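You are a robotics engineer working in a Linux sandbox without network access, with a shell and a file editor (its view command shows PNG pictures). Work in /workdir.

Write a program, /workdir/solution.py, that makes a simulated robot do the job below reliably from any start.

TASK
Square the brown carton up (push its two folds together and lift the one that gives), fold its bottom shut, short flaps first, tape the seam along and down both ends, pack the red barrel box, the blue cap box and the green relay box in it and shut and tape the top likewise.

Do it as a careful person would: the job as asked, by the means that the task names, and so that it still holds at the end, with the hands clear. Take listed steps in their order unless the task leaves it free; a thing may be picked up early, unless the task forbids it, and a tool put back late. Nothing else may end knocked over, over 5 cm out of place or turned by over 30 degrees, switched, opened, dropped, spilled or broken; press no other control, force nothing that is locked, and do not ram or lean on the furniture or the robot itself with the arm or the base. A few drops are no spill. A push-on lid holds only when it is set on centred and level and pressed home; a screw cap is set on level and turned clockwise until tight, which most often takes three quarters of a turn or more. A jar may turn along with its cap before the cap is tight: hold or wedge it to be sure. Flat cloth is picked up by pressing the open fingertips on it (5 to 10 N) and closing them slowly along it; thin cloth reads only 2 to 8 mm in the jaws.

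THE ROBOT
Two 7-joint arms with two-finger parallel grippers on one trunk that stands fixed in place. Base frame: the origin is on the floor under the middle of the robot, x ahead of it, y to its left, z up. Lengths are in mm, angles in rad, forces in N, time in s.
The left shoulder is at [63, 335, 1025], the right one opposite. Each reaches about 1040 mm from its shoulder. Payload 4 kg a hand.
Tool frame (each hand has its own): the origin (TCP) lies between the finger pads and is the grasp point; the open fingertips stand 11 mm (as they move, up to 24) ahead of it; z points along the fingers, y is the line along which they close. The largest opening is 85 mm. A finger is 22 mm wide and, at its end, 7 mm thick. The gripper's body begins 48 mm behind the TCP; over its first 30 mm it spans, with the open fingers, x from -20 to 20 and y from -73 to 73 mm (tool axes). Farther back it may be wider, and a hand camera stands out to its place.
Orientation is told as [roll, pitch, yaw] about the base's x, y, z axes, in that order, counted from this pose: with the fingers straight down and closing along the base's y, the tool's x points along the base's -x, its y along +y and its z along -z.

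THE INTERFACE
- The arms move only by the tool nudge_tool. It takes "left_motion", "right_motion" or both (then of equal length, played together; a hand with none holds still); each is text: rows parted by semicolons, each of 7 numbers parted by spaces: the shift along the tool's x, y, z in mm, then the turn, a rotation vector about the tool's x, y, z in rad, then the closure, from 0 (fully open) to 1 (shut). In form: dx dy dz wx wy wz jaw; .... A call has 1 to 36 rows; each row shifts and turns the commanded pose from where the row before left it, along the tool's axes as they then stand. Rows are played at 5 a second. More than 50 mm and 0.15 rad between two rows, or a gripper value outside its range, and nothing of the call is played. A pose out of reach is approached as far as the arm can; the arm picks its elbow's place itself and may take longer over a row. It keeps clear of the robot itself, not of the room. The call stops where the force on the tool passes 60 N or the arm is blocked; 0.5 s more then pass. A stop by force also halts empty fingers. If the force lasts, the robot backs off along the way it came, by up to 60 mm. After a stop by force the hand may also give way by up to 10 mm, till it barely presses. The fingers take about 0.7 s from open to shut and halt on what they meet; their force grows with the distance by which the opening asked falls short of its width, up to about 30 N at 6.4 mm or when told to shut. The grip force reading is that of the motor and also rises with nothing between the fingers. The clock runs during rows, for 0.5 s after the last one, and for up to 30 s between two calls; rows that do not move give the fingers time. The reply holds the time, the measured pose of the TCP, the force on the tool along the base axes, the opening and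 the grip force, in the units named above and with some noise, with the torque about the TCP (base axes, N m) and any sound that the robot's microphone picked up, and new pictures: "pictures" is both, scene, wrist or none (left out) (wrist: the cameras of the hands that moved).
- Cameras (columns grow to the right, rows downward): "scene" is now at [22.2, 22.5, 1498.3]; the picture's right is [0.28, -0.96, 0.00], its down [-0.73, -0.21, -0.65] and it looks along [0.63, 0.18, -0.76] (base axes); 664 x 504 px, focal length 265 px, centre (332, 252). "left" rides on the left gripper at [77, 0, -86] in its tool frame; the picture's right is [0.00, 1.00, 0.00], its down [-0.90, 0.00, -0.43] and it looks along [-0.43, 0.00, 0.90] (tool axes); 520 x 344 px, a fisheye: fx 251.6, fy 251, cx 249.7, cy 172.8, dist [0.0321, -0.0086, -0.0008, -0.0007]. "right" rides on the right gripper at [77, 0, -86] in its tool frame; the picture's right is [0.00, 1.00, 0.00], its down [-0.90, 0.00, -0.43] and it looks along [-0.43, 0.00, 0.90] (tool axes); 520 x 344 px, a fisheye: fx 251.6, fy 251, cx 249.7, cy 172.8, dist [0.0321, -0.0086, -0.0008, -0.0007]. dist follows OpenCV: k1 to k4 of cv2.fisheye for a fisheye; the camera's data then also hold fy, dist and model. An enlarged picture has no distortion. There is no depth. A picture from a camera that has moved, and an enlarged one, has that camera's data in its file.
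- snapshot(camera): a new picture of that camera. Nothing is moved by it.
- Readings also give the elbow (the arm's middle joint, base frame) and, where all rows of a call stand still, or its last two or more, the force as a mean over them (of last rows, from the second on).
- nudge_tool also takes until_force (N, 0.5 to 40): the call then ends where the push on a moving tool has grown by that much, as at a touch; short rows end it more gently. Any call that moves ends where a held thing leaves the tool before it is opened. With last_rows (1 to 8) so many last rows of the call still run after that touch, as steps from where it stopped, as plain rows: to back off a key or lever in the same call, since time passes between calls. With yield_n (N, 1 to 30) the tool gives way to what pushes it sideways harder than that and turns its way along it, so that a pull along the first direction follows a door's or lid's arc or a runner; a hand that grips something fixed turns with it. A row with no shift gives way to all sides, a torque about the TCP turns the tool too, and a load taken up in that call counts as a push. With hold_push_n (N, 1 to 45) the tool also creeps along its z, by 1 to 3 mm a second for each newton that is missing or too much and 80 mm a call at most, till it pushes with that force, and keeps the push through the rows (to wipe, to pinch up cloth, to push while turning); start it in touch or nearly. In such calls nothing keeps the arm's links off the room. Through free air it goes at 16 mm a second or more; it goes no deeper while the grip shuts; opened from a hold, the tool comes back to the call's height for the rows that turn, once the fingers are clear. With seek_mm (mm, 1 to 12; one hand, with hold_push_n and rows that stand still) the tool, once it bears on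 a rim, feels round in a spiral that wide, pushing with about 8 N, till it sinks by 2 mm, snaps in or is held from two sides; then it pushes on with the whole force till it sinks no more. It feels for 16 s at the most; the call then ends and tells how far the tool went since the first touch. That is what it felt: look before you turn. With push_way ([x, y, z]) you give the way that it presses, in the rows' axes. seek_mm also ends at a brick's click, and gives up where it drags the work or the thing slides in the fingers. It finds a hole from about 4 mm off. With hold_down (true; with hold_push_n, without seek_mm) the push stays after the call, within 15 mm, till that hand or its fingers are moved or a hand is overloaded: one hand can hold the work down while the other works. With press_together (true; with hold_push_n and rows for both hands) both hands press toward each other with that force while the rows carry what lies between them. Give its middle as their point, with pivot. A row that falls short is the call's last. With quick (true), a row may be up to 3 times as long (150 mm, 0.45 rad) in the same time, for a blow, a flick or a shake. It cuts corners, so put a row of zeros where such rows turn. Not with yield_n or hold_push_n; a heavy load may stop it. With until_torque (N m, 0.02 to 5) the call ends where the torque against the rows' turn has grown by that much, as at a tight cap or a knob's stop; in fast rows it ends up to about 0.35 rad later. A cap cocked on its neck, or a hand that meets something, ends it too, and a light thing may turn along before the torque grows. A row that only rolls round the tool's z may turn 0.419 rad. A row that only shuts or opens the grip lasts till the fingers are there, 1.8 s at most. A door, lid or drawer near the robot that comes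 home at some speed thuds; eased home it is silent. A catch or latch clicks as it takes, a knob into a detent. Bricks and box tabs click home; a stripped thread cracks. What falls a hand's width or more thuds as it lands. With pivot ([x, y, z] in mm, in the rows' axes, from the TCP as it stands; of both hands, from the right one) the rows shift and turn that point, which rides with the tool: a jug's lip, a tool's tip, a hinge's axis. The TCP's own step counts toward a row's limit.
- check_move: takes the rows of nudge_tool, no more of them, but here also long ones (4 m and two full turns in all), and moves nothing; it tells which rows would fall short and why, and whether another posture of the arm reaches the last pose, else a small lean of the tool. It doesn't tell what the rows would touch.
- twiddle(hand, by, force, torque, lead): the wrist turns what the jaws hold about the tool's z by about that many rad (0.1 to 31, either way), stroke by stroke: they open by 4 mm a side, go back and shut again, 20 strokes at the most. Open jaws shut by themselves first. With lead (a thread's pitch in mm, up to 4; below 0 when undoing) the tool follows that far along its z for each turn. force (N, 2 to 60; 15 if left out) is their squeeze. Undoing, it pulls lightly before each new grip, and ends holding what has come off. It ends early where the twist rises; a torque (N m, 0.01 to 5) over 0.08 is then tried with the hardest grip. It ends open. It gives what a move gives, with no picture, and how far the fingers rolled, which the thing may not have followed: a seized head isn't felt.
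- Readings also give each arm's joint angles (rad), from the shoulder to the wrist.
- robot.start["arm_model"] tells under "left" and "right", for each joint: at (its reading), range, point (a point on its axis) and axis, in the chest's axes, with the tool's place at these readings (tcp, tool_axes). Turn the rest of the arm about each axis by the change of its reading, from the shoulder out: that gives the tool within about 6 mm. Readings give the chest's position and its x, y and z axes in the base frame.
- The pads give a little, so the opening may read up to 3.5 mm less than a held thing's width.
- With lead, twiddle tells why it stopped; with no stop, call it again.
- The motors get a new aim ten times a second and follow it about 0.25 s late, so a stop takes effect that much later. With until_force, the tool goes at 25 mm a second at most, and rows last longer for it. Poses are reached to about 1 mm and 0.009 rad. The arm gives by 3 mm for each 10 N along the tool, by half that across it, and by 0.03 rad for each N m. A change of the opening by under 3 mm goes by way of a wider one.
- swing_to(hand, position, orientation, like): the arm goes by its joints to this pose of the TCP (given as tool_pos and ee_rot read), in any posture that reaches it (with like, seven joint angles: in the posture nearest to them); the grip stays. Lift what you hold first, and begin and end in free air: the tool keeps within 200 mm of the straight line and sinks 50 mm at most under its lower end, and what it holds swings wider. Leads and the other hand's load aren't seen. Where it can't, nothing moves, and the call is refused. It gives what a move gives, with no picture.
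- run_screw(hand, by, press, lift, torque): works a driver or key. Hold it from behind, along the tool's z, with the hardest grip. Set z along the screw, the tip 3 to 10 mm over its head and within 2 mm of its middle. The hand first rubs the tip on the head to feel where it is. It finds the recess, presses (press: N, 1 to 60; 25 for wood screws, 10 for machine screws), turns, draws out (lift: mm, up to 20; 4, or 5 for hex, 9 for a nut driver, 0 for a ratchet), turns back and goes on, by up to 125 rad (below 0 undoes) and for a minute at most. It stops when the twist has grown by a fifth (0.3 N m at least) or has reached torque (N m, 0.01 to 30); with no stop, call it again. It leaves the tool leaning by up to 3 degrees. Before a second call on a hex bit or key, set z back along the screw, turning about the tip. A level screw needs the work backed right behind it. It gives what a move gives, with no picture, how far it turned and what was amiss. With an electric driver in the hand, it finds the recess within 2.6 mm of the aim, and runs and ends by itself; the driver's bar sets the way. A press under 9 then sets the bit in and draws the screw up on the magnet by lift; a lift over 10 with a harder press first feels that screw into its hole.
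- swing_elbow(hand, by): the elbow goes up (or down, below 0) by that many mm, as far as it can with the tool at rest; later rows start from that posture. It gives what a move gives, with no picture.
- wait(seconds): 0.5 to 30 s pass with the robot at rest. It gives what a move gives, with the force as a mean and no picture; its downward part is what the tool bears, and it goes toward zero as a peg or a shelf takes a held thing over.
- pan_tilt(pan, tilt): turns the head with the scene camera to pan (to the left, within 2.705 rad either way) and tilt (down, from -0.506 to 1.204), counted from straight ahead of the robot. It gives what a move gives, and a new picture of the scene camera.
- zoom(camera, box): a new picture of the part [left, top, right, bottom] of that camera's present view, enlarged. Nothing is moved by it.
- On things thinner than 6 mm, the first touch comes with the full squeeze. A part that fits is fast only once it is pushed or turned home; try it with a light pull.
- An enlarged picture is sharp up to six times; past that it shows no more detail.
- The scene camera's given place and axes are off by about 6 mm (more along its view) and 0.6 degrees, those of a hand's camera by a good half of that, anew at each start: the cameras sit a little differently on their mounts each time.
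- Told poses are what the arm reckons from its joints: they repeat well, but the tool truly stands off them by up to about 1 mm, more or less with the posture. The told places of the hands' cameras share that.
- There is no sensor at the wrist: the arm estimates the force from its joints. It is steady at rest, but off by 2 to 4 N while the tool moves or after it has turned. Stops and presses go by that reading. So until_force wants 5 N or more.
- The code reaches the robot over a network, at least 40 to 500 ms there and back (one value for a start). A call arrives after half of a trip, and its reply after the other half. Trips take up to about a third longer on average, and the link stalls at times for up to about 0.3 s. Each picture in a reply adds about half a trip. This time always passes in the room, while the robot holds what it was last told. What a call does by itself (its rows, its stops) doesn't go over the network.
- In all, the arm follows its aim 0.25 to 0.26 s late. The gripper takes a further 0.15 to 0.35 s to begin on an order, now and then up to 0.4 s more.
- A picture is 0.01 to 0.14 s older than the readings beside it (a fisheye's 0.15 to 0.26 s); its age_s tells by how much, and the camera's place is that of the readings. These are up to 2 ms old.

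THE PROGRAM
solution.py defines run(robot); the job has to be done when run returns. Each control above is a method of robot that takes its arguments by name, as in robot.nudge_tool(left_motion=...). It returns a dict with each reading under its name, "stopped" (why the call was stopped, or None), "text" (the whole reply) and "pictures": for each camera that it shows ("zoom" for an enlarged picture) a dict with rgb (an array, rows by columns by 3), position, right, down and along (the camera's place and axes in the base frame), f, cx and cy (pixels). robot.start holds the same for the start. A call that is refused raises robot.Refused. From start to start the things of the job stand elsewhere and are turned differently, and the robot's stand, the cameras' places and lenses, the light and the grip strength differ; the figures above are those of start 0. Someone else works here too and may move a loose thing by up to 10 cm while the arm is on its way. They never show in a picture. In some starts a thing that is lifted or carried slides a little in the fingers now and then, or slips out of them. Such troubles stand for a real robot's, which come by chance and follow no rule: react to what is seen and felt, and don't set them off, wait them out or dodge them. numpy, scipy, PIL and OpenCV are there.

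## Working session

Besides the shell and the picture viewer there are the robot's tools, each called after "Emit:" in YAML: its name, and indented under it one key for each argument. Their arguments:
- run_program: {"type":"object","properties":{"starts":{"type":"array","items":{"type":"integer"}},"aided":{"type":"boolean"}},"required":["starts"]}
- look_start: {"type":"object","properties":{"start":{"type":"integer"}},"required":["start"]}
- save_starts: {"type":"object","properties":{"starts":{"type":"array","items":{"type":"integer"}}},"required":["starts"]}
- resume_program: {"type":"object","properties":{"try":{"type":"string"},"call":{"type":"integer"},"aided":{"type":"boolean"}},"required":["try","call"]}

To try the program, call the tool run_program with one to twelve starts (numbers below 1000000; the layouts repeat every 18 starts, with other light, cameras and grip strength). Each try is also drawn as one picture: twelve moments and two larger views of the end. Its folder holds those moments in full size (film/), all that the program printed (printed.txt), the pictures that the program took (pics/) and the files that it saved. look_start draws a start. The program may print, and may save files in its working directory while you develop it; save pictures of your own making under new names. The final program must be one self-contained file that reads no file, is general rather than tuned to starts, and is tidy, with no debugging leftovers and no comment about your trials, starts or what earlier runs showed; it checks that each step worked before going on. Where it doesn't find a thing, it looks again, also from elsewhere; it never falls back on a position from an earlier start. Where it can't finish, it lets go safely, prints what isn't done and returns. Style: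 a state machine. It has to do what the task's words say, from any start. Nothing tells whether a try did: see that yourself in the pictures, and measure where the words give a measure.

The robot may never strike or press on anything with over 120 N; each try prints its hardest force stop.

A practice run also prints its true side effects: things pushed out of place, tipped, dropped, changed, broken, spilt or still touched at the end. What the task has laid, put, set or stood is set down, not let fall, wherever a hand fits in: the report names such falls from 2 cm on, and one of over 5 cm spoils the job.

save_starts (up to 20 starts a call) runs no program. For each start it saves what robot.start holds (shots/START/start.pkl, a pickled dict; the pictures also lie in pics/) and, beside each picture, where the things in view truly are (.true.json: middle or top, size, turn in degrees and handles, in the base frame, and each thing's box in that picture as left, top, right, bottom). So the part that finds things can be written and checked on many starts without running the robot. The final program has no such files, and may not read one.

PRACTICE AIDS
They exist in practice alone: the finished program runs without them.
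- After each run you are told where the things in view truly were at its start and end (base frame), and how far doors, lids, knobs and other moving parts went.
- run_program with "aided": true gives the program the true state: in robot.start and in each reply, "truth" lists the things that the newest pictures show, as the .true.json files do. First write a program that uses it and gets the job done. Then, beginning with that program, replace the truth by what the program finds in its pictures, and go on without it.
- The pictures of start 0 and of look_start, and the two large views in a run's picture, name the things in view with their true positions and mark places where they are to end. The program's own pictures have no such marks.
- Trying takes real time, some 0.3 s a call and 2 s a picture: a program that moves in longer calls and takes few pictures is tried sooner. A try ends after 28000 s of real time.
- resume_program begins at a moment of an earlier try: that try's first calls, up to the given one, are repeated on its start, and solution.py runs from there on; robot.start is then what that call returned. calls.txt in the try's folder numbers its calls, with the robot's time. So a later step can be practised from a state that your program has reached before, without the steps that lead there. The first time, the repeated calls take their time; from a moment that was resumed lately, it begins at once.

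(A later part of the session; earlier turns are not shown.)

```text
truly, at the start (base frame, mm): brown carton middle [586.0, -57.0, 742.0], turned -105.0 degrees; red barrel box middle [476.0, 281.0, 755.0], turned 37.0 degrees; brown carton inside top [545.0, -46.0, 818.0], turned -105.0 degrees; blue cap box middle [609.0, 271.0, 758.0], turned 153.0 degrees; green relay box middle [622.0, 111.0, 756.0], turned 76.0 degrees; brown carton back wall middle [545.0, -202.0, 751.0], turned to 178.0 degrees (shut 90.0, open 0.0); brown carton back bottom flap middle [462.0, -179.0, 751.0], turned to 0.0 degrees (shut 90.0, open 0.0); brown carton back top flap middle [629.0, -225.0, 751.0], turned to 0.0 degrees (shut 90.0, open 0.0); brown carton front bottom flap middle [502.0, -34.0, 742.0], turned to 0.0 degrees (shut 90.0, open 0.0); brown carton left wall middle [595.0, -24.0, 748.0], turned to 2.0 degrees (shut 90.0, open 0.0); brown carton left bottom flap middle [516.0, -1.0, 748.0], turned to 0.0 degrees (shut 90.0, open 0.0); brown carton front top flap middle [669.0, -80.0, 742.0], turned to 0.0 degrees (shut 90.0, open 0.0); brown carton left top flap middle [674.0, -46.0, 748.0], turned to 0.0 degrees (shut 90.0, open 0.0); red tape gun middle [559.0, -431.0, 769.0], turned 10.0 degrees; leaflet middle [869.0, -90.0, 873.0], turned -90.0 degrees
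truly, at the end (base frame, mm): brown carton middle [467.0, -8.0, 790.0], turned 7.0 degrees; red barrel box middle [398.0, -93.0, 762.0], turned -81.0 degrees; brown carton inside top [477.0, -84.0, 748.0], turned 7.0 degrees; blue cap box middle [555.0, -72.0, 765.0], turned 96.0 degrees; green relay box middle [475.0, -84.0, 760.0], turned -83.0 degrees; brown carton back top flap middle [479.0, -123.0, 838.0], turned to 90.2 degrees (shut 90.0, open 0.0); brown carton back wall middle [483.0, -161.0, 790.0], turned to 89.0 degrees (shut 90.0, open 0.0); brown carton left top flap middle [402.0, -94.0, 834.0], turned to 90.0 degrees (shut 90.0, open 0.0); red tape gun middle [564.0, -430.0, 769.0], turned 10.0 degrees; brown carton right top flap middle [549.0, -74.0, 834.0], turned to 90.0 degrees (shut 90.0, open 0.0); brown carton front top flap middle [472.0, -46.0, 838.0], turned to 90.3 degrees (shut 90.0, open 0.0); brown carton left wall middle [364.0, -98.0, 790.0], turned to 91.0 degrees (shut 90.0, open 0.0); brown carton back bottom flap middle [479.0, -123.0, 742.0], turned to 90.0 degrees (shut 90.0, open 0.0); brown carton left bottom flap middle [402.0, -94.0, 745.0], turned to 89.7 degrees (shut 90.0, open 0.0); brown carton right wall middle [587.0, -71.0, 790.0], turned to 91.0 degrees (shut 90.0, open 0.0)
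truly, parts that move: brown carton back wall turns from 90 (shut) to 0 (open) degrees: 178 at the start, 45 to 178 on the way, 89 at the end; brown carton back bottom flap turns from 90 (shut) to 0 (open) degrees: 0 at the start, -0.2 to 90.4 on the way, 90 at the end; brown carton back top flap turns from 90 (shut) to 0 (open) degrees: 0 at the start, -1.1 to 90.3 on the way, 90.2 at the end; brown carton front bottom flap turns from 90 (shut) to 0 (open) degrees: 0 at the start, 0 to 90.4 on the way, 90 at the end; brown carton left wall turns from 90 (shut) to 0 (open) degrees: 2 at the start, 2 to 135 on the way, 91 at the end; brown carton left bottom flap turns from 90 (shut) to 0 (open) degrees: 0 at the start, 0 to 146.9 on the way, 89.7 at the end; brown carton front top flap turns from 90 (shut) to 0 (open) degrees: 0 at the start, -2.1 to 90.3 on the way, 90.3 at the end; brown carton left top flap turns from 90 (shut) to 0 (open) degrees: 0 at the start, 0 to 127.4 on the way, 90 at the end

start 91234: the program ran to its end; ended at 1218 s after 501 calls; force stops 0; side effects: none; picture: runs/095_start91234/film.png
truly, at the start (base frame, mm): brown carton middle [626.0, -5.0, 742.0], turned -75.0 degrees; red barrel box middle [527.0, 199.0, 755.0], turned -140.0 degrees; brown carton inside top [586.0, -16.0, 818.0], turned -75.0 degrees; blue cap box middle [683.0, 193.0, 758.0], turned 76.0 degrees; green relay box middle [681.0, 364.0, 756.0], turned 117.0 degrees; brown carton back bottom flap middle [583.0, -172.0, 751.0], turned to 0.0 degrees (shut 90.0, open 0.0); brown carton back wall middle [666.0, -149.0, 751.0], turned to 178.0 degrees (shut 90.0, open 0.0); brown carton front bottom flap middle [543.0, -28.0, 742.0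], turned to 0.0 degrees (shut 90.0, open 0.0); brown carton left bottom flap middle [537.0, 7.0, 748.0], turned to 0.0 degrees (shut 90.0, open 0.0); brown carton left wall middle [617.0, 29.0, 748.0], turned to 2.0 degrees (shut 90.0, open 0.0); red tape gun middle [659.0, -381.0, 769.0], turned 10.0 degrees; brown carton back top flap middle [749.0, -126.0, 751.0], turned to 0.0 degrees (shut 90.0, open 0.0); brown carton left top flap middle [696.0, 51.0, 748.0], turned to 0.0 degrees (shut 90.0, open 0.0); brown carton front top flap middle [709.0, 18.0, 742.0], turned to 0.0 degrees (shut 90.0, open 0.0)
truly, at the end (base frame, mm): brown carton middle [583.0, -6.0, 790.0], turned -10.0 degrees; red barrel box middle [494.0, -69.0, 762.0], turned 82.0 degrees; brown carton inside top [570.0, -81.0, 748.0], turned -10.0 degrees; blue cap box middle [650.0, -93.0, 765.0], turned -101.0 degrees; green relay box middle [571.0, -79.0, 760.0], turned -100.0 degrees; brown carton back top flap middle [565.0, -128.0, 861.0], turned to 53.0 degrees (shut 90.0, open 0.0); brown carton back wall middle [560.0, -158.0, 790.0], turned to 91.3 degrees (shut 90.0, open 0.0); brown carton left top flap middle [499.0, -68.0, 835.0], turned to 88.1 degrees (shut 90.0, open 0.0); brown carton front top flap middle [578.0, -36.0, 861.0], turned to 53.0 degrees (shut 90.0, open 0.0); brown carton left wall middle [461.0, -63.0, 790.0], turned to 88.7 degrees (shut 90.0, open 0.0); brown carton right top flap middle [644.0, -95.0, 835.0], turned to 88.1 degrees (shut 90.0, open 0.0); brown carton back bottom flap middle [566.0, -120.0, 742.0], turned to 90.0 degrees (shut 90.0, open 0.0); brown carton left bottom flap middle [499.0, -68.0, 745.0], turned to 89.7 degrees (shut 90.0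, open 0.0)
truly, parts that move: brown carton back bottom flap turns from 90 (shut) to 0 (open) degrees: 0 at the start, 0 to 90.5 on the way, 90 at the end; brown carton back wall turns from 90 (shut) to 0 (open) degrees: 178 at the start, 45.4 to 178 on the way, 91.3 at the end; brown carton front bottom flap turns from 90 (shut) to 0 (open) degrees: 0 at the start, 0 to 90.4 on the way, 90 at the end; brown carton left bottom flap turns from 90 (shut) to 0 (open) degrees: 0 at the start, -0.1 to 143.8 on the way, 89.7 at the end; brown carton left wall turns from 90 (shut) to 0 (open) degrees: 2 at the start, 2 to 134.6 on the way, 88.7 at the end; brown carton back top flap turns from 90 (shut) to 0 (open) degrees: 0 at the start, -1.2 to 90.3 on the way, 53 at the end; brown carton left top flap turns from 90 (shut) to 0 (open) degrees: 0 at the start, 0 to 126.4 on the way, 88.1 at the end; brown carton front top flap turns from 90 (shut) to 0 (open) degrees: 0 at the start, -1.5 to 90.3 on the way, 53 at the end
tape: the load slipped out of the right hand
fetch_gun: a pose is out of reach of the right arm
fetch_gun: a pose is out of reach of the right arm
fetch_gun: a pose is out of reach of the right arm
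fetch_gun: a pose is out of reach of the right arm
Not done: tape the top, put the tape gun back

start 101235: the program ran to its end; ended at 1186 s after 486 calls; force stops 0; side effects: none; picture: runs/095_start101235/film.png
truly, at the start (base frame, mm): brown carton middle [538.0, 5.0, 742.0], turned -93.0 degrees; red barrel box middle [413.0, 305.0, 755.0], turned -98.0 degrees; brown carton inside top [496.0, 7.0, 818.0], turned -93.0 degrees; blue cap box middle [616.0, 316.0, 758.0], turned 71.0 degrees; green relay box middle [580.0, 183.0, 756.0], turned -177.0 degrees; brown carton back bottom flap middle [444.0, -140.0, 751.0], turned to 0.0 degrees (shut 90.0, open 0.0); brown carton back wall middle [530.0, -145.0, 751.0], turned to 178.0 degrees (shut 90.0, open 0.0); brown carton front bottom flap middle [452.0, 9.0, 742.0], turned to 0.0 degrees (shut 90.0, open 0.0); brown carton left bottom flap middle [457.0, 44.0, 748.0], turned to 0.0 degrees (shut 90.0, open 0.0); brown carton back top flap middle [617.0, -149.0, 751.0], turned to 0.0 degrees (shut 90.0, open 0.0); brown carton left wall middle [540.0, 40.0, 748.0], turned to 2.0 degrees (shut 90.0, open 0.0); brown carton front top flap middle [624.0, 1.0, 742.0], turned to 0.0 degrees (shut 90.0, open 0.0); brown carton left top flap middle [622.0, 36.0, 748.0], turned to 0.0 degrees (shut 90.0, open 0.0); red tape gun middle [559.0, -431.0, 769.0], turned 10.0 degrees
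truly, at the end (base frame, mm): brown carton middle [462.0, -9.0, 790.0], turned 6.0 degrees; red barrel box middle [393.0, -92.0, 762.0], turned 98.0 degrees; brown carton inside top [470.0, -85.0, 748.0], turned 6.0 degrees; blue cap box middle [551.0, -74.0, 765.0], turned -84.0 degrees; green relay box middle [472.0, -85.0, 760.0], turned 96.0 degrees; brown carton back top flap middle [477.0, -123.0, 838.0], turned to 90.2 degrees (shut 90.0, open 0.0); brown carton back wall middle [482.0, -161.0, 790.0], turned to 91.2 degrees (shut 90.0, open 0.0); brown carton left top flap middle [398.0, -93.0, 834.0], turned to 90.0 degrees (shut 90.0, open 0.0); red tape gun middle [562.0, -431.0, 769.0], turned 10.0 degrees; brown carton right top flap middle [545.0, -77.0, 834.0], turned to 90.0 degrees (shut 90.0, open 0.0); brown carton front top flap middle [466.0, -47.0, 838.0], turned to 90.3 degrees (shut 90.0, open 0.0); brown carton left wall middle [361.0, -98.0, 790.0], turned to 88.8 degrees (shut 90.0, open 0.0); brown carton back bottom flap middle [477.0, -123.0, 742.0], turned to 90.1 degrees (shut 90.0, open 0.0); brown carton left bottom flap middle [398.0, -93.0, 745.0], turned to 89.8 degrees (shut 90.0, open 0.0); brown carton right wall middle [583.0, -73.0, 790.0], turned to 88.8 degrees (shut 90.0, open 0.0)
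truly, parts that move: brown carton back bottom flap turns from 90 (shut) to 0 (open) degrees: 0 at the start, 0 to 90.4 on the way, 90.1 at the end; brown carton back wall turns from 90 (shut) to 0 (open) degrees: 178 at the start, 45 to 178 on the way, 91.2 at the end; brown carton front bottom flap turns from 90 (shut) to 0 (open) degrees: 0 at the start, 0 to 90.4 on the way, 90.1 at the end; brown carton left bottom flap turns from 90 (shut) to 0 (open) degrees: 0 at the start, -0.1 to 150.8 on the way, 89.8 at the end; brown carton back top flap turns from 90 (shut) to 0 (open) degrees: 0 at the start, -1.4 to 90.3 on the way, 90.2 at the end; brown carton left wall turns from 90 (shut) to 0 (open) degrees: 2 at the start, 2 to 135 on the way, 88.8 at the end; brown carton front top flap turns from 90 (shut) to 0 (open) degrees: 0 at the start, -2.5 to 90.3 on the way, 90.3 at the end; brown carton left top flap turns from 90 (shut) to 0 (open) degrees: 0 at the start, 0 to 126.8 on the way, 90 at the end

start 211236: the program ran to its end; ended at 1301 s after 500 calls; force stops 0; side effects: none; picture: runs/095_start211236/film.png
truly, at the start (base frame, mm): brown carton middle [587.0, 12.0, 742.0], turned -73.0 degrees; red barrel box middle [417.0, 188.0, 755.0], turned -97.0 degrees; brown carton inside top [547.0, -1.0, 818.0], turned -73.0 degrees; blue cap box middle [542.0, 264.0, 758.0], turned 111.0 degrees; green relay box middle [701.0, 217.0, 756.0], turned 92.0 degrees; brown carton back bottom flap middle [549.0, -157.0, 751.0], turned to 0.0 degrees (shut 90.0, open 0.0); brown carton front bottom flap middle [504.0, -14.0, 742.0], turned to 0.0 degrees (shut 90.0, open 0.0); brown carton left bottom flap middle [498.0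, 21.0, 748.0], turned to 0.0 degrees (shut 90.0, open 0.0); brown carton back wall middle [632.0, -131.0, 751.0], turned to 178.0 degrees (shut 90.0, open 0.0); brown carton left wall middle [576.0, 45.0, 748.0], turned to 2.0 degrees (shut 90.0, open 0.0); brown carton back top flap middle [714.0, -106.0, 751.0], turned to 0.0 degrees (shut 90.0, open 0.0); brown carton left top flap middle [655.0, 70.0, 748.0], turned to 0.0 degrees (shut 90.0, open 0.0); brown carton front top flap middle [669.0, 38.0, 742.0], turned to 0.0 degrees (shut 90.0, open 0.0); red tape gun middle [559.0, -381.0, 769.0], turned 10.0 degrees
truly, at the end (base frame, mm): brown carton middle [465.0, -6.0, 790.0], turned 6.0 degrees; red barrel box middle [397.0, -90.0, 762.0], turned 98.0 degrees; brown carton inside top [473.0, -83.0, 748.0], turned 6.0 degrees; blue cap box middle [554.0, -70.0, 765.0], turned -84.0 degrees; green relay box middle [476.0, -81.0, 760.0], turned -83.0 degrees; brown carton back top flap middle [483.0, -120.0, 838.0], turned to 90.1 degrees (shut 90.0, open 0.0); red tape gun middle [562.0, -381.0, 769.0], turned 10.0 degrees; brown carton back wall middle [487.0, -158.0, 790.0], turned to 92.2 degrees (shut 90.0, open 0.0); brown carton left top flap middle [402.0, -89.0, 834.0], turned to 90.0 degrees (shut 90.0, open 0.0); brown carton right top flap middle [549.0, -76.0, 834.0], turned to 90.0 degrees (shut 90.0, open 0.0); brown carton front top flap middle [469.0, -44.0, 838.0], turned to 90.3 degrees (shut 90.0, open 0.0); brown carton left wall middle [365.0, -94.0, 790.0], turned to 87.8 degrees (shut 90.0, open 0.0); brown carton back bottom flap middle [483.0, -120.0, 742.0], turned to 90.0 degrees (shut 90.0, open 0.0); brown carton left bottom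 flap middle [402.0, -89.0, 745.0], turned to 89.7 degrees (shut 90.0, open 0.0); brown carton right wall middle [587.0, -71.0, 790.0], turned to 87.8 degrees (shut 90.0, open 0.0); wide-bore barrel middle [550.0, -610.0, 752.0], turned -90.0 degrees
truly, parts that move: brown carton back bottom flap turns from 90 (shut) to 0 (open) degrees: 0 at the start, -0.3 to 90.4 on the way, 90 at the end; brown carton front bottom flap turns from 90 (shut) to 0 (open) degrees: 0 at the start, 0 to 90.4 on the way, 90 at the end; brown carton left bottom flap turns from 90 (shut) to 0 (open) degrees: 0 at the start, -0.2 to 145.2 on the way, 89.7 at the end; brown carton back wall turns from 90 (shut) to 0 (open) degrees: 178 at the start, 45 to 178 on the way, 92.2 at the end; brown carton left wall turns from 90 (shut) to 0 (open) degrees: 2 at the start, 2 to 135 on the way, 87.8 at the end; brown carton back top flap turns from 90 (shut) to 0 (open) degrees: 0 at the start, -1.5 to 90.3 on the way, 90.1 at the end; brown carton left top flap turns from 90 (shut) to 0 (open) degrees: 0 at the start, 0 to 126.8 on the way, 90 at the end; brown carton front top flap turns from 90 (shut) to 0 (open) degrees: 0 at the start, -2 to 90.3 on the way, 90.3 at the end

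start 321237: the program ran to its end; ended at 1180 s after 486 calls; force stops 0; side effects: none; picture: runs/095_start321237/film.png
truly, at the start (base frame, mm): brown carton middle [551.0, 53.0, 742.0], turned -79.0 degrees; red barrel box middle [478.0, 290.0, 755.0], turned 69.0 degrees; brown carton inside top [510.0, 45.0, 818.0], turned -79.0 degrees; blue cap box middle [631.0, 294.0, 758.0], turned 142.0 degrees; green relay box middle [708.0, 152.0, 756.0], turned 85.0 degrees; brown carton back bottom flap middle [495.0, -110.0, 751.0], turned to 0.0 degrees (shut 90.0, open 0.0); brown carton back wall middle [579.0, -94.0, 751.0], turned to 178.0 degrees (shut 90.0, open 0.0); brown carton back top flap middle [664.0, -78.0, 751.0], turned to 0.0 degrees (shut 90.0, open 0.0); brown carton front bottom flap middle [466.0, 37.0, 742.0], turned to 0.0 degrees (shut 90.0, open 0.0); brown carton left bottom flap middle [464.0, 72.0, 748.0], turned to 0.0 degrees (shut 90.0, open 0.0); brown carton left wall middle [545.0, 88.0, 748.0], turned to 2.0 degrees (shut 90.0, open 0.0); brown carton front top flap middle [636.0, 70.0, 742.0], turned to 0.0 degrees (shut 90.0, open 0.0); brown carton left top flap middle [626.0, 103.0, 748.0], turned to 0.0 degrees (shut 90.0, open 0.0); red tape gun middle [559.0, -431.0, 769.0], turned 10.0 degrees; leaflet middle [905.0, 26.0, 873.0], turned -82.0 degrees
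truly, at the end (base frame, mm): brown carton middle [465.0, -9.0, 790.0], turned 7.0 degrees; red barrel box middle [399.0, -93.0, 762.0], turned -81.0 degrees; brown carton inside top [475.0, -85.0, 748.0], turned 7.0 degrees; blue cap box middle [555.0, -73.0, 765.0], turned 97.0 degrees; green relay box middle [477.0, -84.0, 760.0], turned -83.0 degrees; brown carton back top flap middle [480.0, -123.0, 838.0], turned to 90.2 degrees (shut 90.0, open 0.0); brown carton back wall middle [485.0, -161.0, 790.0], turned to 90.4 degrees (shut 90.0, open 0.0); brown carton left top flap middle [402.0, -94.0, 834.0], turned to 90.0 degrees (shut 90.0, open 0.0); red tape gun middle [564.0, -430.0, 769.0], turned 10.0 degrees; brown carton right top flap middle [548.0, -76.0, 834.0], turned to 90.0 degrees (shut 90.0, open 0.0); brown carton front top flap middle [470.0, -47.0, 838.0], turned to 90.3 degrees (shut 90.0, open 0.0); brown carton left wall middle [364.0, -99.0, 790.0], turned to 89.6 degrees (shut 90.0, open 0.0); brown carton back bottom flap middle [480.0, -123.0, 742.0], turned to 90.1 degrees (shut 90.0, open 0.0); brown carton left bottom flap middle [402.0, -94.0, 745.0], turned to 89.7 degrees (shut 90.0, open 0.0); brown carton right wall middle [586.0, -71.0, 790.0], turned to 89.6 degrees (shut 90.0, open 0.0)
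truly, parts that move: brown carton back bottom flap turns from 90 (shut) to 0 (open) degrees: 0 at the start, 0 to 90.4 on the way, 90.1 at the end; brown carton back wall turns from 90 (shut) to 0 (open) degrees: 178 at the start, 45 to 178 on the way, 90.4 at the end; brown carton back top flap turns from 90 (shut) to 0 (open) degrees: 0 at the start, -1.6 to 90.3 on the way, 90.2 at the end; brown carton front bottom flap turns from 90 (shut) to 0 (open) degrees: 0 at the start, -0.3 to 90.4 on the way, 90.1 at the end; brown carton left bottom flap turns from 90 (shut) to 0 (open) degrees: 0 at the start, -0.3 to 149.9 on the way, 89.7 at the end; brown carton left wall turns from 90 (shut) to 0 (open) degrees: 2 at the start, 2 to 135 on the way, 89.6 at the end; brown carton front top flap turns from 90 (shut) to 0 (open) degrees: 0 at the start, -1.8 to 90.3 on the way, 90.3 at the end; brown carton left top flap turns from 90 (shut) to 0 (open) degrees: 0 at the start, 0 to 126.9 on the way, 90 at the end

start 431238: the program ran to its end; ended at 1143 s after 487 calls; force stops 0; side effects: none; picture: runs/095_start431238/film.png
truly, at the start (base frame, mm): brown carton middle [543.0, -37.0, 742.0], turned -82.0 degrees; red barrel box middle [487.0, 283.0, 755.0], turned 91.0 degrees; brown carton inside top [502.0, -43.0, 818.0], turned -82.0 degrees; blue cap box middle [633.0, 301.0, 758.0], turned -160.0 degrees; green relay box middle [591.0, 153.0, 756.0], turned -147.0 degrees; brown carton back wall middle [563.0, -186.0, 751.0], turned to 178.0 degrees (shut 90.0, open 0.0); brown carton left wall middle [539.0, -2.0, 748.0], turned to 2.0 degrees (shut 90.0, open 0.0); brown carton back bottom flap middle [478.0, -197.0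, 751.0], turned to 0.0 degrees (shut 90.0, open 0.0); brown carton front bottom flap middle [458.0, -49.0, 742.0], turned to 0.0 degrees (shut 90.0, open 0.0); brown carton left bottom flap middle [457.0, -13.0, 748.0], turned to 0.0 degrees (shut 90.0, open 0.0); brown carton back top flap middle [649.0, -174.0, 751.0], turned to 0.0 degrees (shut 90.0, open 0.0); brown carton front top flap middle [629.0, -26.0, 742.0], turned to 0.0 degrees (shut 90.0, open 0.0); brown carton left top flap middle [620.0, 9.0, 748.0], turned to 0.0 degrees (shut 90.0, open 0.0); red tape gun middle [559.0, -431.0, 769.0], turned 10.0 degrees; leaflet middle [915.0, -79.0, 873.0], turned -88.0 degrees
truly, at the end (base frame, mm): brown carton middle [463.0, -8.0, 790.0], turned 7.0 degrees; red barrel box middle [395.0, -91.0, 762.0], turned -81.0 degrees; brown carton inside top [472.0, -84.0, 748.0], turned 7.0 degrees; blue cap box middle [552.0, -74.0, 765.0], turned 96.0 degrees; green relay box middle [474.0, -86.0, 760.0], turned 97.0 degrees; brown carton back top flap middle [479.0, -123.0, 838.0], turned to 90.2 degrees (shut 90.0, open 0.0); brown carton back wall middle [483.0, -161.0, 790.0], turned to 90.9 degrees (shut 90.0, open 0.0); red tape gun middle [560.0, -432.0, 769.0], turned 10.0 degrees; brown carton left top flap middle [400.0, -92.0, 834.0], turned to 90.0 degrees (shut 90.0, open 0.0); brown carton right top flap middle [546.0, -76.0, 834.0], turned to 90.0 degrees (shut 90.0, open 0.0); brown carton front top flap middle [468.0, -46.0, 838.0], turned to 90.3 degrees (shut 90.0, open 0.0); brown carton left wall middle [362.0, -97.0, 790.0], turned to 89.1 degrees (shut 90.0, open 0.0); brown carton back bottom flap middle [479.0, -123.0, 742.0], turned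 to 90.1 degrees (shut 90.0, open 0.0); brown carton left bottom flap middle [400.0, -92.0, 745.0], turned to 89.7 degrees (shut 90.0, open 0.0); brown carton right wall middle [584.0, -72.0, 790.0], turned to 89.1 degrees (shut 90.0, open 0.0)
truly, parts that move: brown carton back wall turns from 90 (shut) to 0 (open) degrees: 178 at the start, 45 to 178 on the way, 90.9 at the end; brown carton left wall turns from 90 (shut) to 0 (open) degrees: 2 at the start, 2 to 135 on the way, 89.1 at the end; brown carton back bottom flap turns from 90 (shut) to 0 (open) degrees: 0 at the start, -0.2 to 90.3 on the way, 90.1 at the end; brown carton front bottom flap turns from 90 (shut) to 0 (open) degrees: 0 at the start, 0 to 90.3 on the way, 90.1 at the end; brown carton left bottom flap turns from 90 (shut) to 0 (open) degrees: 0 at the start, -0.4 to 148.7 on the way, 89.7 at the end; brown carton back top flap turns from 90 (shut) to 0 (open) degrees: 0 at the start, -1.5 to 90.3 on the way, 90.2 at the end; brown carton front top flap turns from 90 (shut) to 0 (open) degrees: 0 at the start, -2 to 90.3 on the way, 90.3 at the end; brown carton left top flap turns from 90 (shut) to 0 (open) degrees: 0 at the start, 0 to 127.2 on the way, 90 at the end

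start 541239: the program ran to its end; ended at 1188 s after 487 calls; force stops 0; side effects: none; picture: runs/095_start541239/film.png
truly, at the start (base frame, mm): brown carton middle [580.0, 37.0, 742.0], turned -104.0 degrees; red barrel box middle [504.0, 275.0, 755.0], turned -138.0 degrees; brown carton inside top [539.0, 47.0, 818.0], turned -104.0 degrees; blue cap box middle [727.0, 192.0, 758.0], turned -81.0 degrees; green relay box middle [621.0, 336.0, 756.0], turned 100.0 degrees; brown carton back bottom flap middle [460.0, -87.0, 751.0], turned to 0.0 degrees (shut 90.0, open 0.0); brown carton back wall middle [543.0, -108.0, 751.0], turned to 178.0 degrees (shut 90.0, open 0.0); brown carton front bottom flap middle [496.0, 58.0, 742.0], turned to 0.0 degrees (shut 90.0, open 0.0); brown carton back top flap middle [627.0, -130.0, 751.0], turned to 0.0 degrees (shut 90.0, open 0.0); brown carton left bottom flap middle [509.0, 91.0, 748.0], turned to 0.0 degrees (shut 90.0, open 0.0); brown carton left wall middle [589.0, 71.0, 748.0], turned to 2.0 degrees (shut 90.0, open 0.0); brown carton front top flap middle [664.0, 16.0, 742.0], turned to 0.0 degrees (shut 90.0, open 0.0); brown carton left top flap middle [669.0, 51.0, 748.0], turned to 0.0 degrees (shut 90.0, open 0.0)
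truly, at the end (base frame, mm): brown carton middle [468.0, -8.0, 790.0], turned 7.0 degrees; red barrel box middle [398.0, -93.0, 762.0], turned 99.0 degrees; brown carton inside top [478.0, -85.0, 748.0], turned 7.0 degrees; blue cap box middle [555.0, -73.0, 765.0], turned 97.0 degrees; green relay box middle [477.0, -84.0, 760.0], turned -82.0 degrees; brown carton back top flap middle [479.0, -123.0, 838.0], turned to 90.2 degrees (shut 90.0, open 0.0); brown carton back wall middle [483.0, -161.0, 790.0], turned to 88.7 degrees (shut 90.0, open 0.0); brown carton left top flap middle [403.0, -95.0, 834.0], turned to 90.0 degrees (shut 90.0, open 0.0); red tape gun middle [558.0, -431.0, 769.0], turned 10.0 degrees; brown carton right top flap middle [549.0, -75.0, 834.0], turned to 90.0 degrees (shut 90.0, open 0.0); brown carton left wall middle [365.0, -98.0, 790.0], turned to 91.3 degrees (shut 90.0, open 0.0); brown carton front top flap middle [473.0, -46.0, 838.0], turned to 90.3 degrees (shut 90.0, open 0.0); brown carton back bottom flap middle [479.0, -123.0, 742.0], turned to 90.0 degrees (shut 90.0, open 0.0); brown carton left bottom flap middle [403.0, -95.0, 745.0], turned to 89.7 degrees (shut 90.0, open 0.0); brown carton right wall middle [587.0, -71.0, 790.0], turned to 91.3 degrees (shut 90.0, open 0.0)
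truly, parts that move: brown carton back bottom flap turns from 90 (shut) to 0 (open) degrees: 0 at the start, 0 to 90.4 on the way, 90 at the end; brown carton back wall turns from 90 (shut) to 0 (open) degrees: 178 at the start, 45 to 178 on the way, 88.7 at the end; brown carton front bottom flap turns from 90 (shut) to 0 (open) degrees: 0 at the start, -0.1 to 90.4 on the way, 90 at the end; brown carton back top flap turns from 90 (shut) to 0 (open) degrees: 0 at the start, -1.3 to 90.3 on the way, 90.2 at the end; brown carton left bottom flap turns from 90 (shut) to 0 (open) degrees: 0 at the start, -0.1 to 147.9 on the way, 89.7 at the end; brown carton left wall turns from 90 (shut) to 0 (open) degrees: 2 at the start, 2 to 135 on the way, 91.3 at the end; brown carton front top flap turns from 90 (shut) to 0 (open) degrees: 0 at the start, -2 to 90.3 on the way, 90.3 at the end; brown carton left top flap turns from 90 (shut) to 0 (open) degrees: 0 at the start, 0 to 126.8 on the way, 90 at the end

start 651240: the program ran to its end; ended at 1225 s after 498 calls; force stops 0; side effects: none; picture: runs/095_start651240/film.png
truly, at the start (base frame, mm): brown carton middle [595.0, 85.0, 742.0], turned -90.0 degrees; red barrel box middle [557.0, 268.0, 755.0], turned 126.0 degrees; brown carton inside top [553.0, 85.0, 818.0], turned -90.0 degrees; blue cap box middle [609.0, 408.0, 758.0], turned -42.0 degrees; green relay box middle [746.0, 320.0, 756.0], turned -67.0 degrees; brown carton back bottom flap middle [509.0, -65.0, 751.0], turned to 0.0 degrees (shut 90.0, open 0.0); brown carton front bottom flap middle [509.0, 85.0, 742.0], turned to 0.0 degrees (shut 90.0, open 0.0); brown carton left bottom flap middle [513.0, 120.0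, 748.0], turned to 0.0 degrees (shut 90.0, open 0.0); brown carton back wall middle [595.0, -65.0, 751.0], turned to 178.0 degrees (shut 90.0, open 0.0); brown carton left wall middle [595.0, 120.0, 748.0], turned to 2.0 degrees (shut 90.0, open 0.0); brown carton back top flap middle [681.0, -65.0, 751.0], turned to 0.0 degrees (shut 90.0, open 0.0)
truly, at the end (base frame, mm): brown carton middle [522.0, 35.0, 790.0], turned -1.0 degrees; red barrel box middle [444.0, -36.0, 762.0], turned -90.0 degrees; brown carton inside top [520.0, -41.0, 748.0], turned -1.0 degrees; blue cap box middle [602.0, -40.0, 765.0], turned -92.0 degrees; green relay box middle [523.0, -42.0, 760.0], turned 89.0 degrees; brown carton back top flap middle [525.0, -80.0, 838.0], turned to 90.2 degrees (shut 90.0, open 0.0); red tape gun middle [613.0, -331.0, 769.0], turned 10.0 degrees; brown carton back wall middle [524.0, -118.0, 790.0], turned to 92.3 degrees (shut 90.0, open 0.0); brown carton left top flap middle [449.0, -38.0, 834.0], turned to 90.0 degrees (shut 90.0, open 0.0); brown carton right top flap middle [596.0, -45.0, 834.0], turned to 90.0 degrees (shut 90.0, open 0.0); brown carton left wall middle [411.0, -39.0, 790.0], turned to 87.7 degrees (shut 90.0, open 0.0); wide-bore barrel middle [600.0, -560.0, 752.0], turned -90.0 degrees; brown carton front top flap middle [521.0, -3.0, 838.0], turned to 90.3 degrees (shut 90.0, open 0.0)
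truly, parts that move: brown carton back bottom flap turns from 90 (shut) to 0 (open) degrees: 0 at the start, 0 to 90.3 on the way, 90 at the end; brown carton front bottom flap turns from 90 (shut) to 0 (open) degrees: 0 at the start, 0 to 90.3 on the way, 90 at the end; brown carton left bottom flap turns from 90 (shut) to 0 (open) degrees: 0 at the start, -0.5 to 148.5 on the way, 89.7 at the end; brown carton back wall turns from 90 (shut) to 0 (open) degrees: 178 at the start, 45.1 to 178 on the way, 92.3 at the end; brown carton left wall turns from 90 (shut) to 0 (open) degrees: 2 at the start, 2 to 134.9 on the way, 87.7 at the end; brown carton back top flap turns from 90 (shut) to 0 (open) degrees: 0 at the start, -1.5 to 90.3 on the way, 90.2 at the end; brown carton right bottom flap turns from 90 (shut) to 0 (open) degrees: -0 at the start, -0.4 to 148.7 on the way, 89.7 at the end; brown carton left top flap turns from 90 (shut) to 0 (open) degrees: 0 at the start, 0 to 126 on the way, 90 at the end

start 761241: the program ran to its end; ended at 1309 s after 499 calls; force stops 0; side effects: none; picture: runs/095_start761241/film.png
truly, at the start (base frame, mm): brown carton middle [538.0, 5.0, 742.0], turned -93.0 degrees; red barrel box middle [413.0, 304.0, 755.0], turned -98.0 degrees; brown carton inside top [496.0, 7.0, 818.0], turned -93.0 degrees; blue cap box middle [616.0, 315.0, 758.0], turned 71.0 degrees; green relay box middle [580.0, 183.0, 756.0], turned -177.0 degrees; brown carton back bottom flap middle [444.0, -141.0, 751.0], turned to 0.0 degrees (shut 90.0, open 0.0); brown carton back wall middle [530.0, -145.0, 751.0], turned to 178.0 degrees (shut 90.0, open 0.0); brown carton front bottom flap middle [452.0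, 9.0, 742.0], turned to 0.0 degrees (shut 90.0, open 0.0); brown carton left bottom flap middle [457.0, 44.0, 748.0], turned to 0.0 degrees (shut 90.0, open 0.0); brown carton left wall middle [540.0, 40.0, 748.0], turned to 2.0 degrees (shut 90.0, open 0.0); brown carton back top flap middle [617.0, -149.0, 751.0], turned to 0.0 degrees (shut 90.0, open 0.0); brown carton front top flap middle [624.0, 1.0, 742.0], turned to 0.0 degrees (shut 90.0, open 0.0); brown carton left top flap middle [622.0, 36.0, 748.0], turned to 0.0 degrees (shut 90.0, open 0.0)
truly, at the end (base frame, mm): brown carton middle [466.0, -7.0, 790.0], turned 7.0 degrees; red barrel box middle [397.0, -90.0, 762.0], turned 99.0 degrees; brown carton inside top [475.0, -83.0, 748.0], turned 7.0 degrees; blue cap box middle [554.0, -71.0, 765.0], turned -84.0 degrees; green relay box middle [475.0, -84.0, 760.0], turned 98.0 degrees; brown carton back top flap middle [478.0, -122.0, 838.0], turned to 90.2 degrees (shut 90.0, open 0.0); brown carton back wall middle [483.0, -160.0, 790.0], turned to 89.5 degrees (shut 90.0, open 0.0); brown carton left top flap middle [401.0, -93.0, 834.0], turned to 90.0 degrees (shut 90.0, open 0.0); red tape gun middle [563.0, -429.0, 769.0], turned 10.0 degrees; brown carton right top flap middle [548.0, -74.0, 834.0], turned to 90.0 degrees (shut 90.0, open 0.0); brown carton front top flap middle [471.0, -45.0, 838.0], turned to 90.3 degrees (shut 90.0, open 0.0); brown carton left wall middle [363.0, -97.0, 790.0], turned to 90.5 degrees (shut 90.0, open 0.0); brown carton back bottom flap middle [478.0, -122.0, 742.0], turned to 90.0 degrees (shut 90.0, open 0.0); brown carton left bottom flap middle [401.0, -93.0, 745.0], turned to 89.7 degrees (shut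 90.0, open 0.0); brown carton right wall middle [586.0, -70.0, 790.0], turned to 90.5 degrees (shut 90.0, open 0.0)
truly, parts that move: brown carton back bottom flap turns from 90 (shut) to 0 (open) degrees: 0 at the start, -0.1 to 90.4 on the way, 90 at the end; brown carton back wall turns from 90 (shut) to 0 (open) degrees: 178 at the start, 45 to 178 on the way, 89.5 at the end; brown carton front bottom flap turns from 90 (shut) to 0 (open) degrees: 0 at the start, -0.1 to 90.4 on the way, 90.1 at the end; brown carton left bottom flap turns from 90 (shut) to 0 (open) degrees: 0 at the start, -0.2 to 149.5 on the way, 89.7 at the end; brown carton left wall turns from 90 (shut) to 0 (open) degrees: 2 at the start, 2 to 135 on the way, 90.5 at the end; brown carton back top flap turns from 90 (shut) to 0 (open) degrees: 0 at the start, -1.1 to 90.3 on the way, 90.2 at the end; brown carton front top flap turns from 90 (shut) to 0 (open) degrees: 0 at the start, -1.9 to 90.3 on the way, 90.3 at the end; brown carton left top flap turns from 90 (shut) to 0 (open) degrees: 0 at the start, 0 to 126.6 on the way, 90 at the end
take_box: the green box has moved
```

```bash
cd /workdir; D=runs/095_start91234; tail -42 $D/calls.txt | tr '\n' ';'; echo; ls $D/pics | grep png | sort -n | tail -32 | tr '\n' ' '; cat src/b_rig.py
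```

```text
460 1133.7 s swing_elbow;461 1135.8 s nudge_tool;462 1137.5 s nudge_tool;463 1141.4 s swing_to;464 1142.5 s nudge_tool;465 1142.7 s zoom;466 1143.2 s zoom;467 1144.0 s zoom;468 1148.3 s swing_to;469 1149.7 s nudge_tool;470 1156.4 s nudge_tool;471 1156.6 s zoom;472 1158.6 s nudge_tool;473 1159.6 s swing_elbow;474 1161.7 s nudge_tool;475 1163.5 s nudge_tool;476 1167.3 s swing_to;477 1168.6 s nudge_tool;478 1168.8 s zoom;479 1169.3 s zoom;480 1170.1 s zoom;481 1174.3 s swing_to;482 1175.6 s nudge_tool;483 1182.3 s nudge_tool;484 1182.5 s zoom;485 1184.9 s nudge_tool;486 1186.6 s nudge_tool;487 1190.5 s swing_to;488 1191.8 s nudge_tool;489 1192.0 s zoom;490 1192.5 s zoom;491 1193.2 s zoom;492 1197.5 s swing_to;493 1198.8 s nudge_tool;494 1205.7 s nudge_tool;495 1205.9 s zoom;496 1207.9 s nudge_tool;497 1208.9 s swing_elbow;498 1211.2 s nudge_tool;499 1212.9 s nudge_tool;500 1216.7 s swing_to;501 1218.0 s nudge_tool;
437_zoom.png 448_zoom.png 454_zoom.png 471_zoom.png 472_zoom.png 473_zoom.png 474_zoom.png 478_zoom.png 481_zoom.png 484_zoom.png 485_zoom.png 491_zoom.png 499_zoom.png 500_zoom.png 501_zoom.png 502_scene.png 503_zoom.png 504_zoom.png 505_zoom.png 509_zoom.png 516_zoom.png 517_zoom.png 518_zoom.png 522_zoom.png 529_zoom.png 530_zoom.png 531_zoom.png 536_zoom.png 541_zoom.png 542_zoom.png 543_zoom.png 547_zoom.png 

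class Arm:
    """The kinematics of one arm, to foresee the postures of a move."""

    UPPER, FORE, HAND = 421.0, 314.3, 309.5

    def __init__(self, hand, start):
        model, chest = start['arm_model'][hand], vec(*start['chest position'])
        self.side = SIDE[hand]
        self.at = np.array(model['at'])
        self.limits = np.array(model['range']).T
        self.points = np.array(model['point']) + chest
        self.axes = np.array([unit(a) for a in model['axis']])
        self.tcp = np.array(model['tcp']) + chest
        self.R = Rotation.from_matrix(np.array(model['tool_axes']).T).as_matrix()
        self.shoulder = chest + vec(60, 335 * self.side, 0)

    def forward(self, q):
        """The tool's place and orientation, and the joints' points and axes."""
        steps = Rotation.from_rotvec(self.axes * (q - self.at)[:, None]).as_matrix()
        R, shift, points, directions = np.eye(3), np.zeros(3), [], []
        for point, axis, step in zip(self.points, self.axes, steps):
            points.append(R @ point + shift)
            directions.append(R @ axis)
            shift = shift + R @ (point - step @ point)
            R = R @ step
        return R @ self.tcp + shift, R @ self.R, np.array(points), np.array(directions)

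    def follow(self, q, pose):
        """The joints after the least move to a pose; None if it is out of reach."""
        for _ in range(30):
            p, R, points, directions = self.forward(q)
            error = np.r_[(pose.p - p) / 300, Rotation.from_matrix(pose.R @ R.T).as_rotvec()]
            size = np.linalg.norm(error)
            if size < 1e-3:
                break
            J = np.vstack([np.cross(directions, p - points).T / 300, directions.T])
            step = np.linalg.solve(J @ J.T + 1e-3 * np.eye(6), error * min(1, .3 / size))
            q = np.clip(q + J.T @ step, *self.limits)
        return q if size < .02 else None

    def swivel(self, q):
        """How far the elbow leans outward from its highest place."""
        points = self.forward(q)[2]
        along = unit(points[5] - points[1])
        up, elbow = unit(UP - along * along[2]), points[3] - points[1]
        return np.degrees(np.arctan2(self.side * np.cross(up, along) @ elbow, up @ elbow))

    def stretch(self, pose):
        """The distance from the shoulder to the wrist."""
        return np.linalg.norm(pose.p - self.HAND * pose.R[:, 2] - self.shoulder)

    def posture(self, pose, swivel=0):
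        """The joints for a pose with the elbow leaning so far outward."""
        wrist = pose.p - self.HAND * pose.R[:, 2] - self.shoulder
        along, span = unit(wrist), np.clip(np.linalg.norm(wrist), 244, 733)
        foot = (self.UPPER ** 2 - self.FORE ** 2 + span ** 2) / (2 * span)
        out = turn(along, -self.side * swivel) @ unit(UP - along * along[2])
        elbow = foot * along + np.sqrt(self.UPPER ** 2 - foot ** 2) * out
        R, q = np.eye(3), []
        for link in (elbow, wrist - elbow):
            x, y, z = R.T @ unit(link)
            sign = 1 if q or x > 0 else -1
            q += [np.arctan2(sign * y, sign * x), sign * np.arccos(z)]
            R = R @ Rotation.from_euler('ZY', q[-2:]).as_matrix()
        q += list(Rotation.from_matrix(R.T @ pose.R @ turn(UP, 180)).as_euler('ZYZ'))
        return np.array(q) * (-self.side, 1, self.side, 1, self.side, 1, self.side)


class Rig:
    """Moves the hands along paths given in the base frame."""

    ROWS = 36

    def __init__(self, robot):
        self.robot = robot
        self.reply = dict(robot.start)
        self.arms = {h: Arm(h, robot.start) for h in HANDS}
        self.aim = {h: self.measured(h, np.clip(1 - self.width(h) / 85, 0, 1)) for h in HANDS}
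        self.held = {h: None for h in HANDS}  # the width of what a hand carries
        self.heard = []

    def call(self, control, **arguments):
        try:
            reply = getattr(self.robot, control)(**arguments)
        except self.robot.Refused as refusal:
            raise Trouble(f'{control} was refused: {refusal}') from refusal
        self.reply.update(reply)
        for line in reply['text'].splitlines():
            if line.startswith('heard:'):
                self.heard += line[6:].replace(',', ' ').split()
        return reply

    def measured(self, hand, jaw=None):
        R = Rotation.from_euler('xyz', self.reply[hand + '_ee_rot']).as_matrix() @ NEUTRAL
        return Pose(vec(*self.reply[hand + '_tool_pos']), R, self.aim[hand].jaw if jaw is None else jaw)

    def joints(self, hand):
        return vec(*self.reply[hand + '_joint angles'])

    def width(self, hand):
        return self.reply[hand + '_width']

    def force(self, hand):
        return vec(*self.reply[hand + '_wrist_force'])

    def lag(self, hand):
        """How far the hand stands from where it was sent."""
        return self.measured(hand).p - self.aim[hand].p

    def wait(self, seconds):
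        self.call('wait', seconds=seconds)

    def within_reach(self, hand, pose):
        """The pose, drawn toward the shoulder as far as is needed."""
        arm = self.arms[hand]
        while arm.stretch(pose) > 722:
            pose = pose.moved(2 * unit((arm.shoulder - pose.p) * (1, 1, 0)))
        return pose

    def swing(self, hand, pose, swivel=0):
        """Go by the joints through free air, and end with the elbow high."""
        arm, pose = self.arms[hand], self.within_reach(hand, pose)
        orientation = Rotation.from_matrix(pose.R @ NEUTRAL).as_euler('xyz')
        reply = self.call('swing_to', hand=hand, position=pose.p.tolist(),
                          orientation=orientation.tolist(),
                          like=arm.posture(pose, swivel).tolist())
        if reply['stopped']:
            self.aim = {h: self.measured(h) for h in HANDS}
            raise Trouble(reply['stopped'])
        self.aim[hand] = pose.gripping(self.aim[hand].jaw)
        if pose.jaw != self.aim[hand].jaw:
            self.go(hand, pose)

    def go(self, hand, *poses, **options):
        return self.move({hand: poses}, **options)

    def let_go(self, hand, jaw):
        """Open a hand where it is; the robot then stops pushing on the load."""
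        self.held[hand], self.aim[hand] = None, self.measured(hand)
        self.go(hand, self.aim[hand].gripping(jaw))

    def both(self, path_of, **options):
        """Move the hands together, each along path_of(hand)."""
        return self.move({h: path_of(h) for h in HANDS}, **options)

    def move(self, paths, step=30, touch=None, guard=None):
        """Pass through the poses at step mm a row.

        A push of touch newtons ends the move and gives True; one of guard newtons is a trouble.
        """
        rows = self.subdivide(paths, step)
        options = {'until_force': touch or guard} if touch or guard else {}
        while any(rows.values()):
            count = min(self.foresee(h, r) for h, r in rows.items())
            motions = {h + '_motion': self.text(self.aim[h], r[:count]) for h, r in rows.items()}
            stopped = self.call('nudge_tool', **motions, **options)['stopped']
            if stopped:
                count = self.row_of(stopped)
                self.aim = {h: self.measured(h, rows[h][count - 1].jaw if h in rows else None)
                            for h in HANDS}
                self.check_loads()
                if 'left the tool' not in stopped:
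                    if touch is None:
                        raise Trouble(stopped)
                    return True
                # Fingertips that only pressed on something have come off it.
                rows = self.subdivide({h: r[count - 1:] for h, r in rows.items()}, step + 1)
                continue
            self.aim.update({h: r[count - 1] for h, r in rows.items()})
            self.check_loads()
            rows = {h: r[count:] for h, r in rows.items()}
            for hand in paths:
                if np.linalg.norm(self.lag(hand)) > 12 + np.linalg.norm(self.force(hand)):
                    self.aim[hand] = self.measured(hand)
                    raise OutOfReach(f'the {hand} hand fell short of its pose')
                if rows[hand] and self.arms[hand].swivel(self.joints(hand)) > 11:
                    self.call('swing_elbow', hand=hand, by=150)
        return False

    def check_loads(self):
        for hand, width in self.held.items():
            if width is not None and self.width(hand) < width / 2:
                self.held[hand] = None
                raise Trouble(f'the load slipped out of the {hand} hand')

    def subdivide(self, paths, step):
        """Cut paths of equal length into rows short enough to be played."""
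        rows, last = {h: [] for h in paths}, dict(self.aim)
        for poses in zip(*paths.values()):
            goal = dict(zip(paths, poses))
            count = 1 + int(max(
                max(np.linalg.norm(b.p - last[h].p) / step,
                    Rotation.from_matrix(last[h].R.T @ b.R).magnitude() / .14)
                for h, b in goal.items()))
            for h, b in goal.items():
                a = last[h]
                rows[h] += [Pose(a.p + (b.p - a.p) * t, blend(a.R, b.R, t), b.jaw)
                            for t in np.arange(1, count + 1) / count]
            last = goal
        return rows

    def foresee(self, hand, poses):
        """How many rows a hand can play before its elbow has to be raised."""
        arm, q = self.arms[hand], self.joints(hand)
        if arm.stretch(poses[0]) > 738:
            raise OutOfReach(f'a pose is out of reach of the {hand} arm')
        most = 60 if hand == 'right' and self.held[hand] else max(18, arm.swivel(q) + 6)
        for k, pose in enumerate(poses[:self.ROWS]):
            q = arm.follow(q, pose)
            if q is None or arm.swivel(q) > most:
                return max(k, 1)
        return min(len(poses), self.ROWS)

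    @staticmethod
    def text(last, poses):
        rows = []
        for pose in poses:
            shift = last.R.T @ (pose.p - last.p)
            twist = Rotation.from_matrix(last.R.T @ pose.R).as_rotvec()
            rows.append(' '.join(f'{v:.5f}' for v in (*shift, *twist, pose.jaw)))
            last = pose
        return ';'.join(rows)

    @staticmethod
    def row_of(stopped):
        found = re.search(r'row (\d+)', stopped)
        return int(found.group(1)) if found else 1
```

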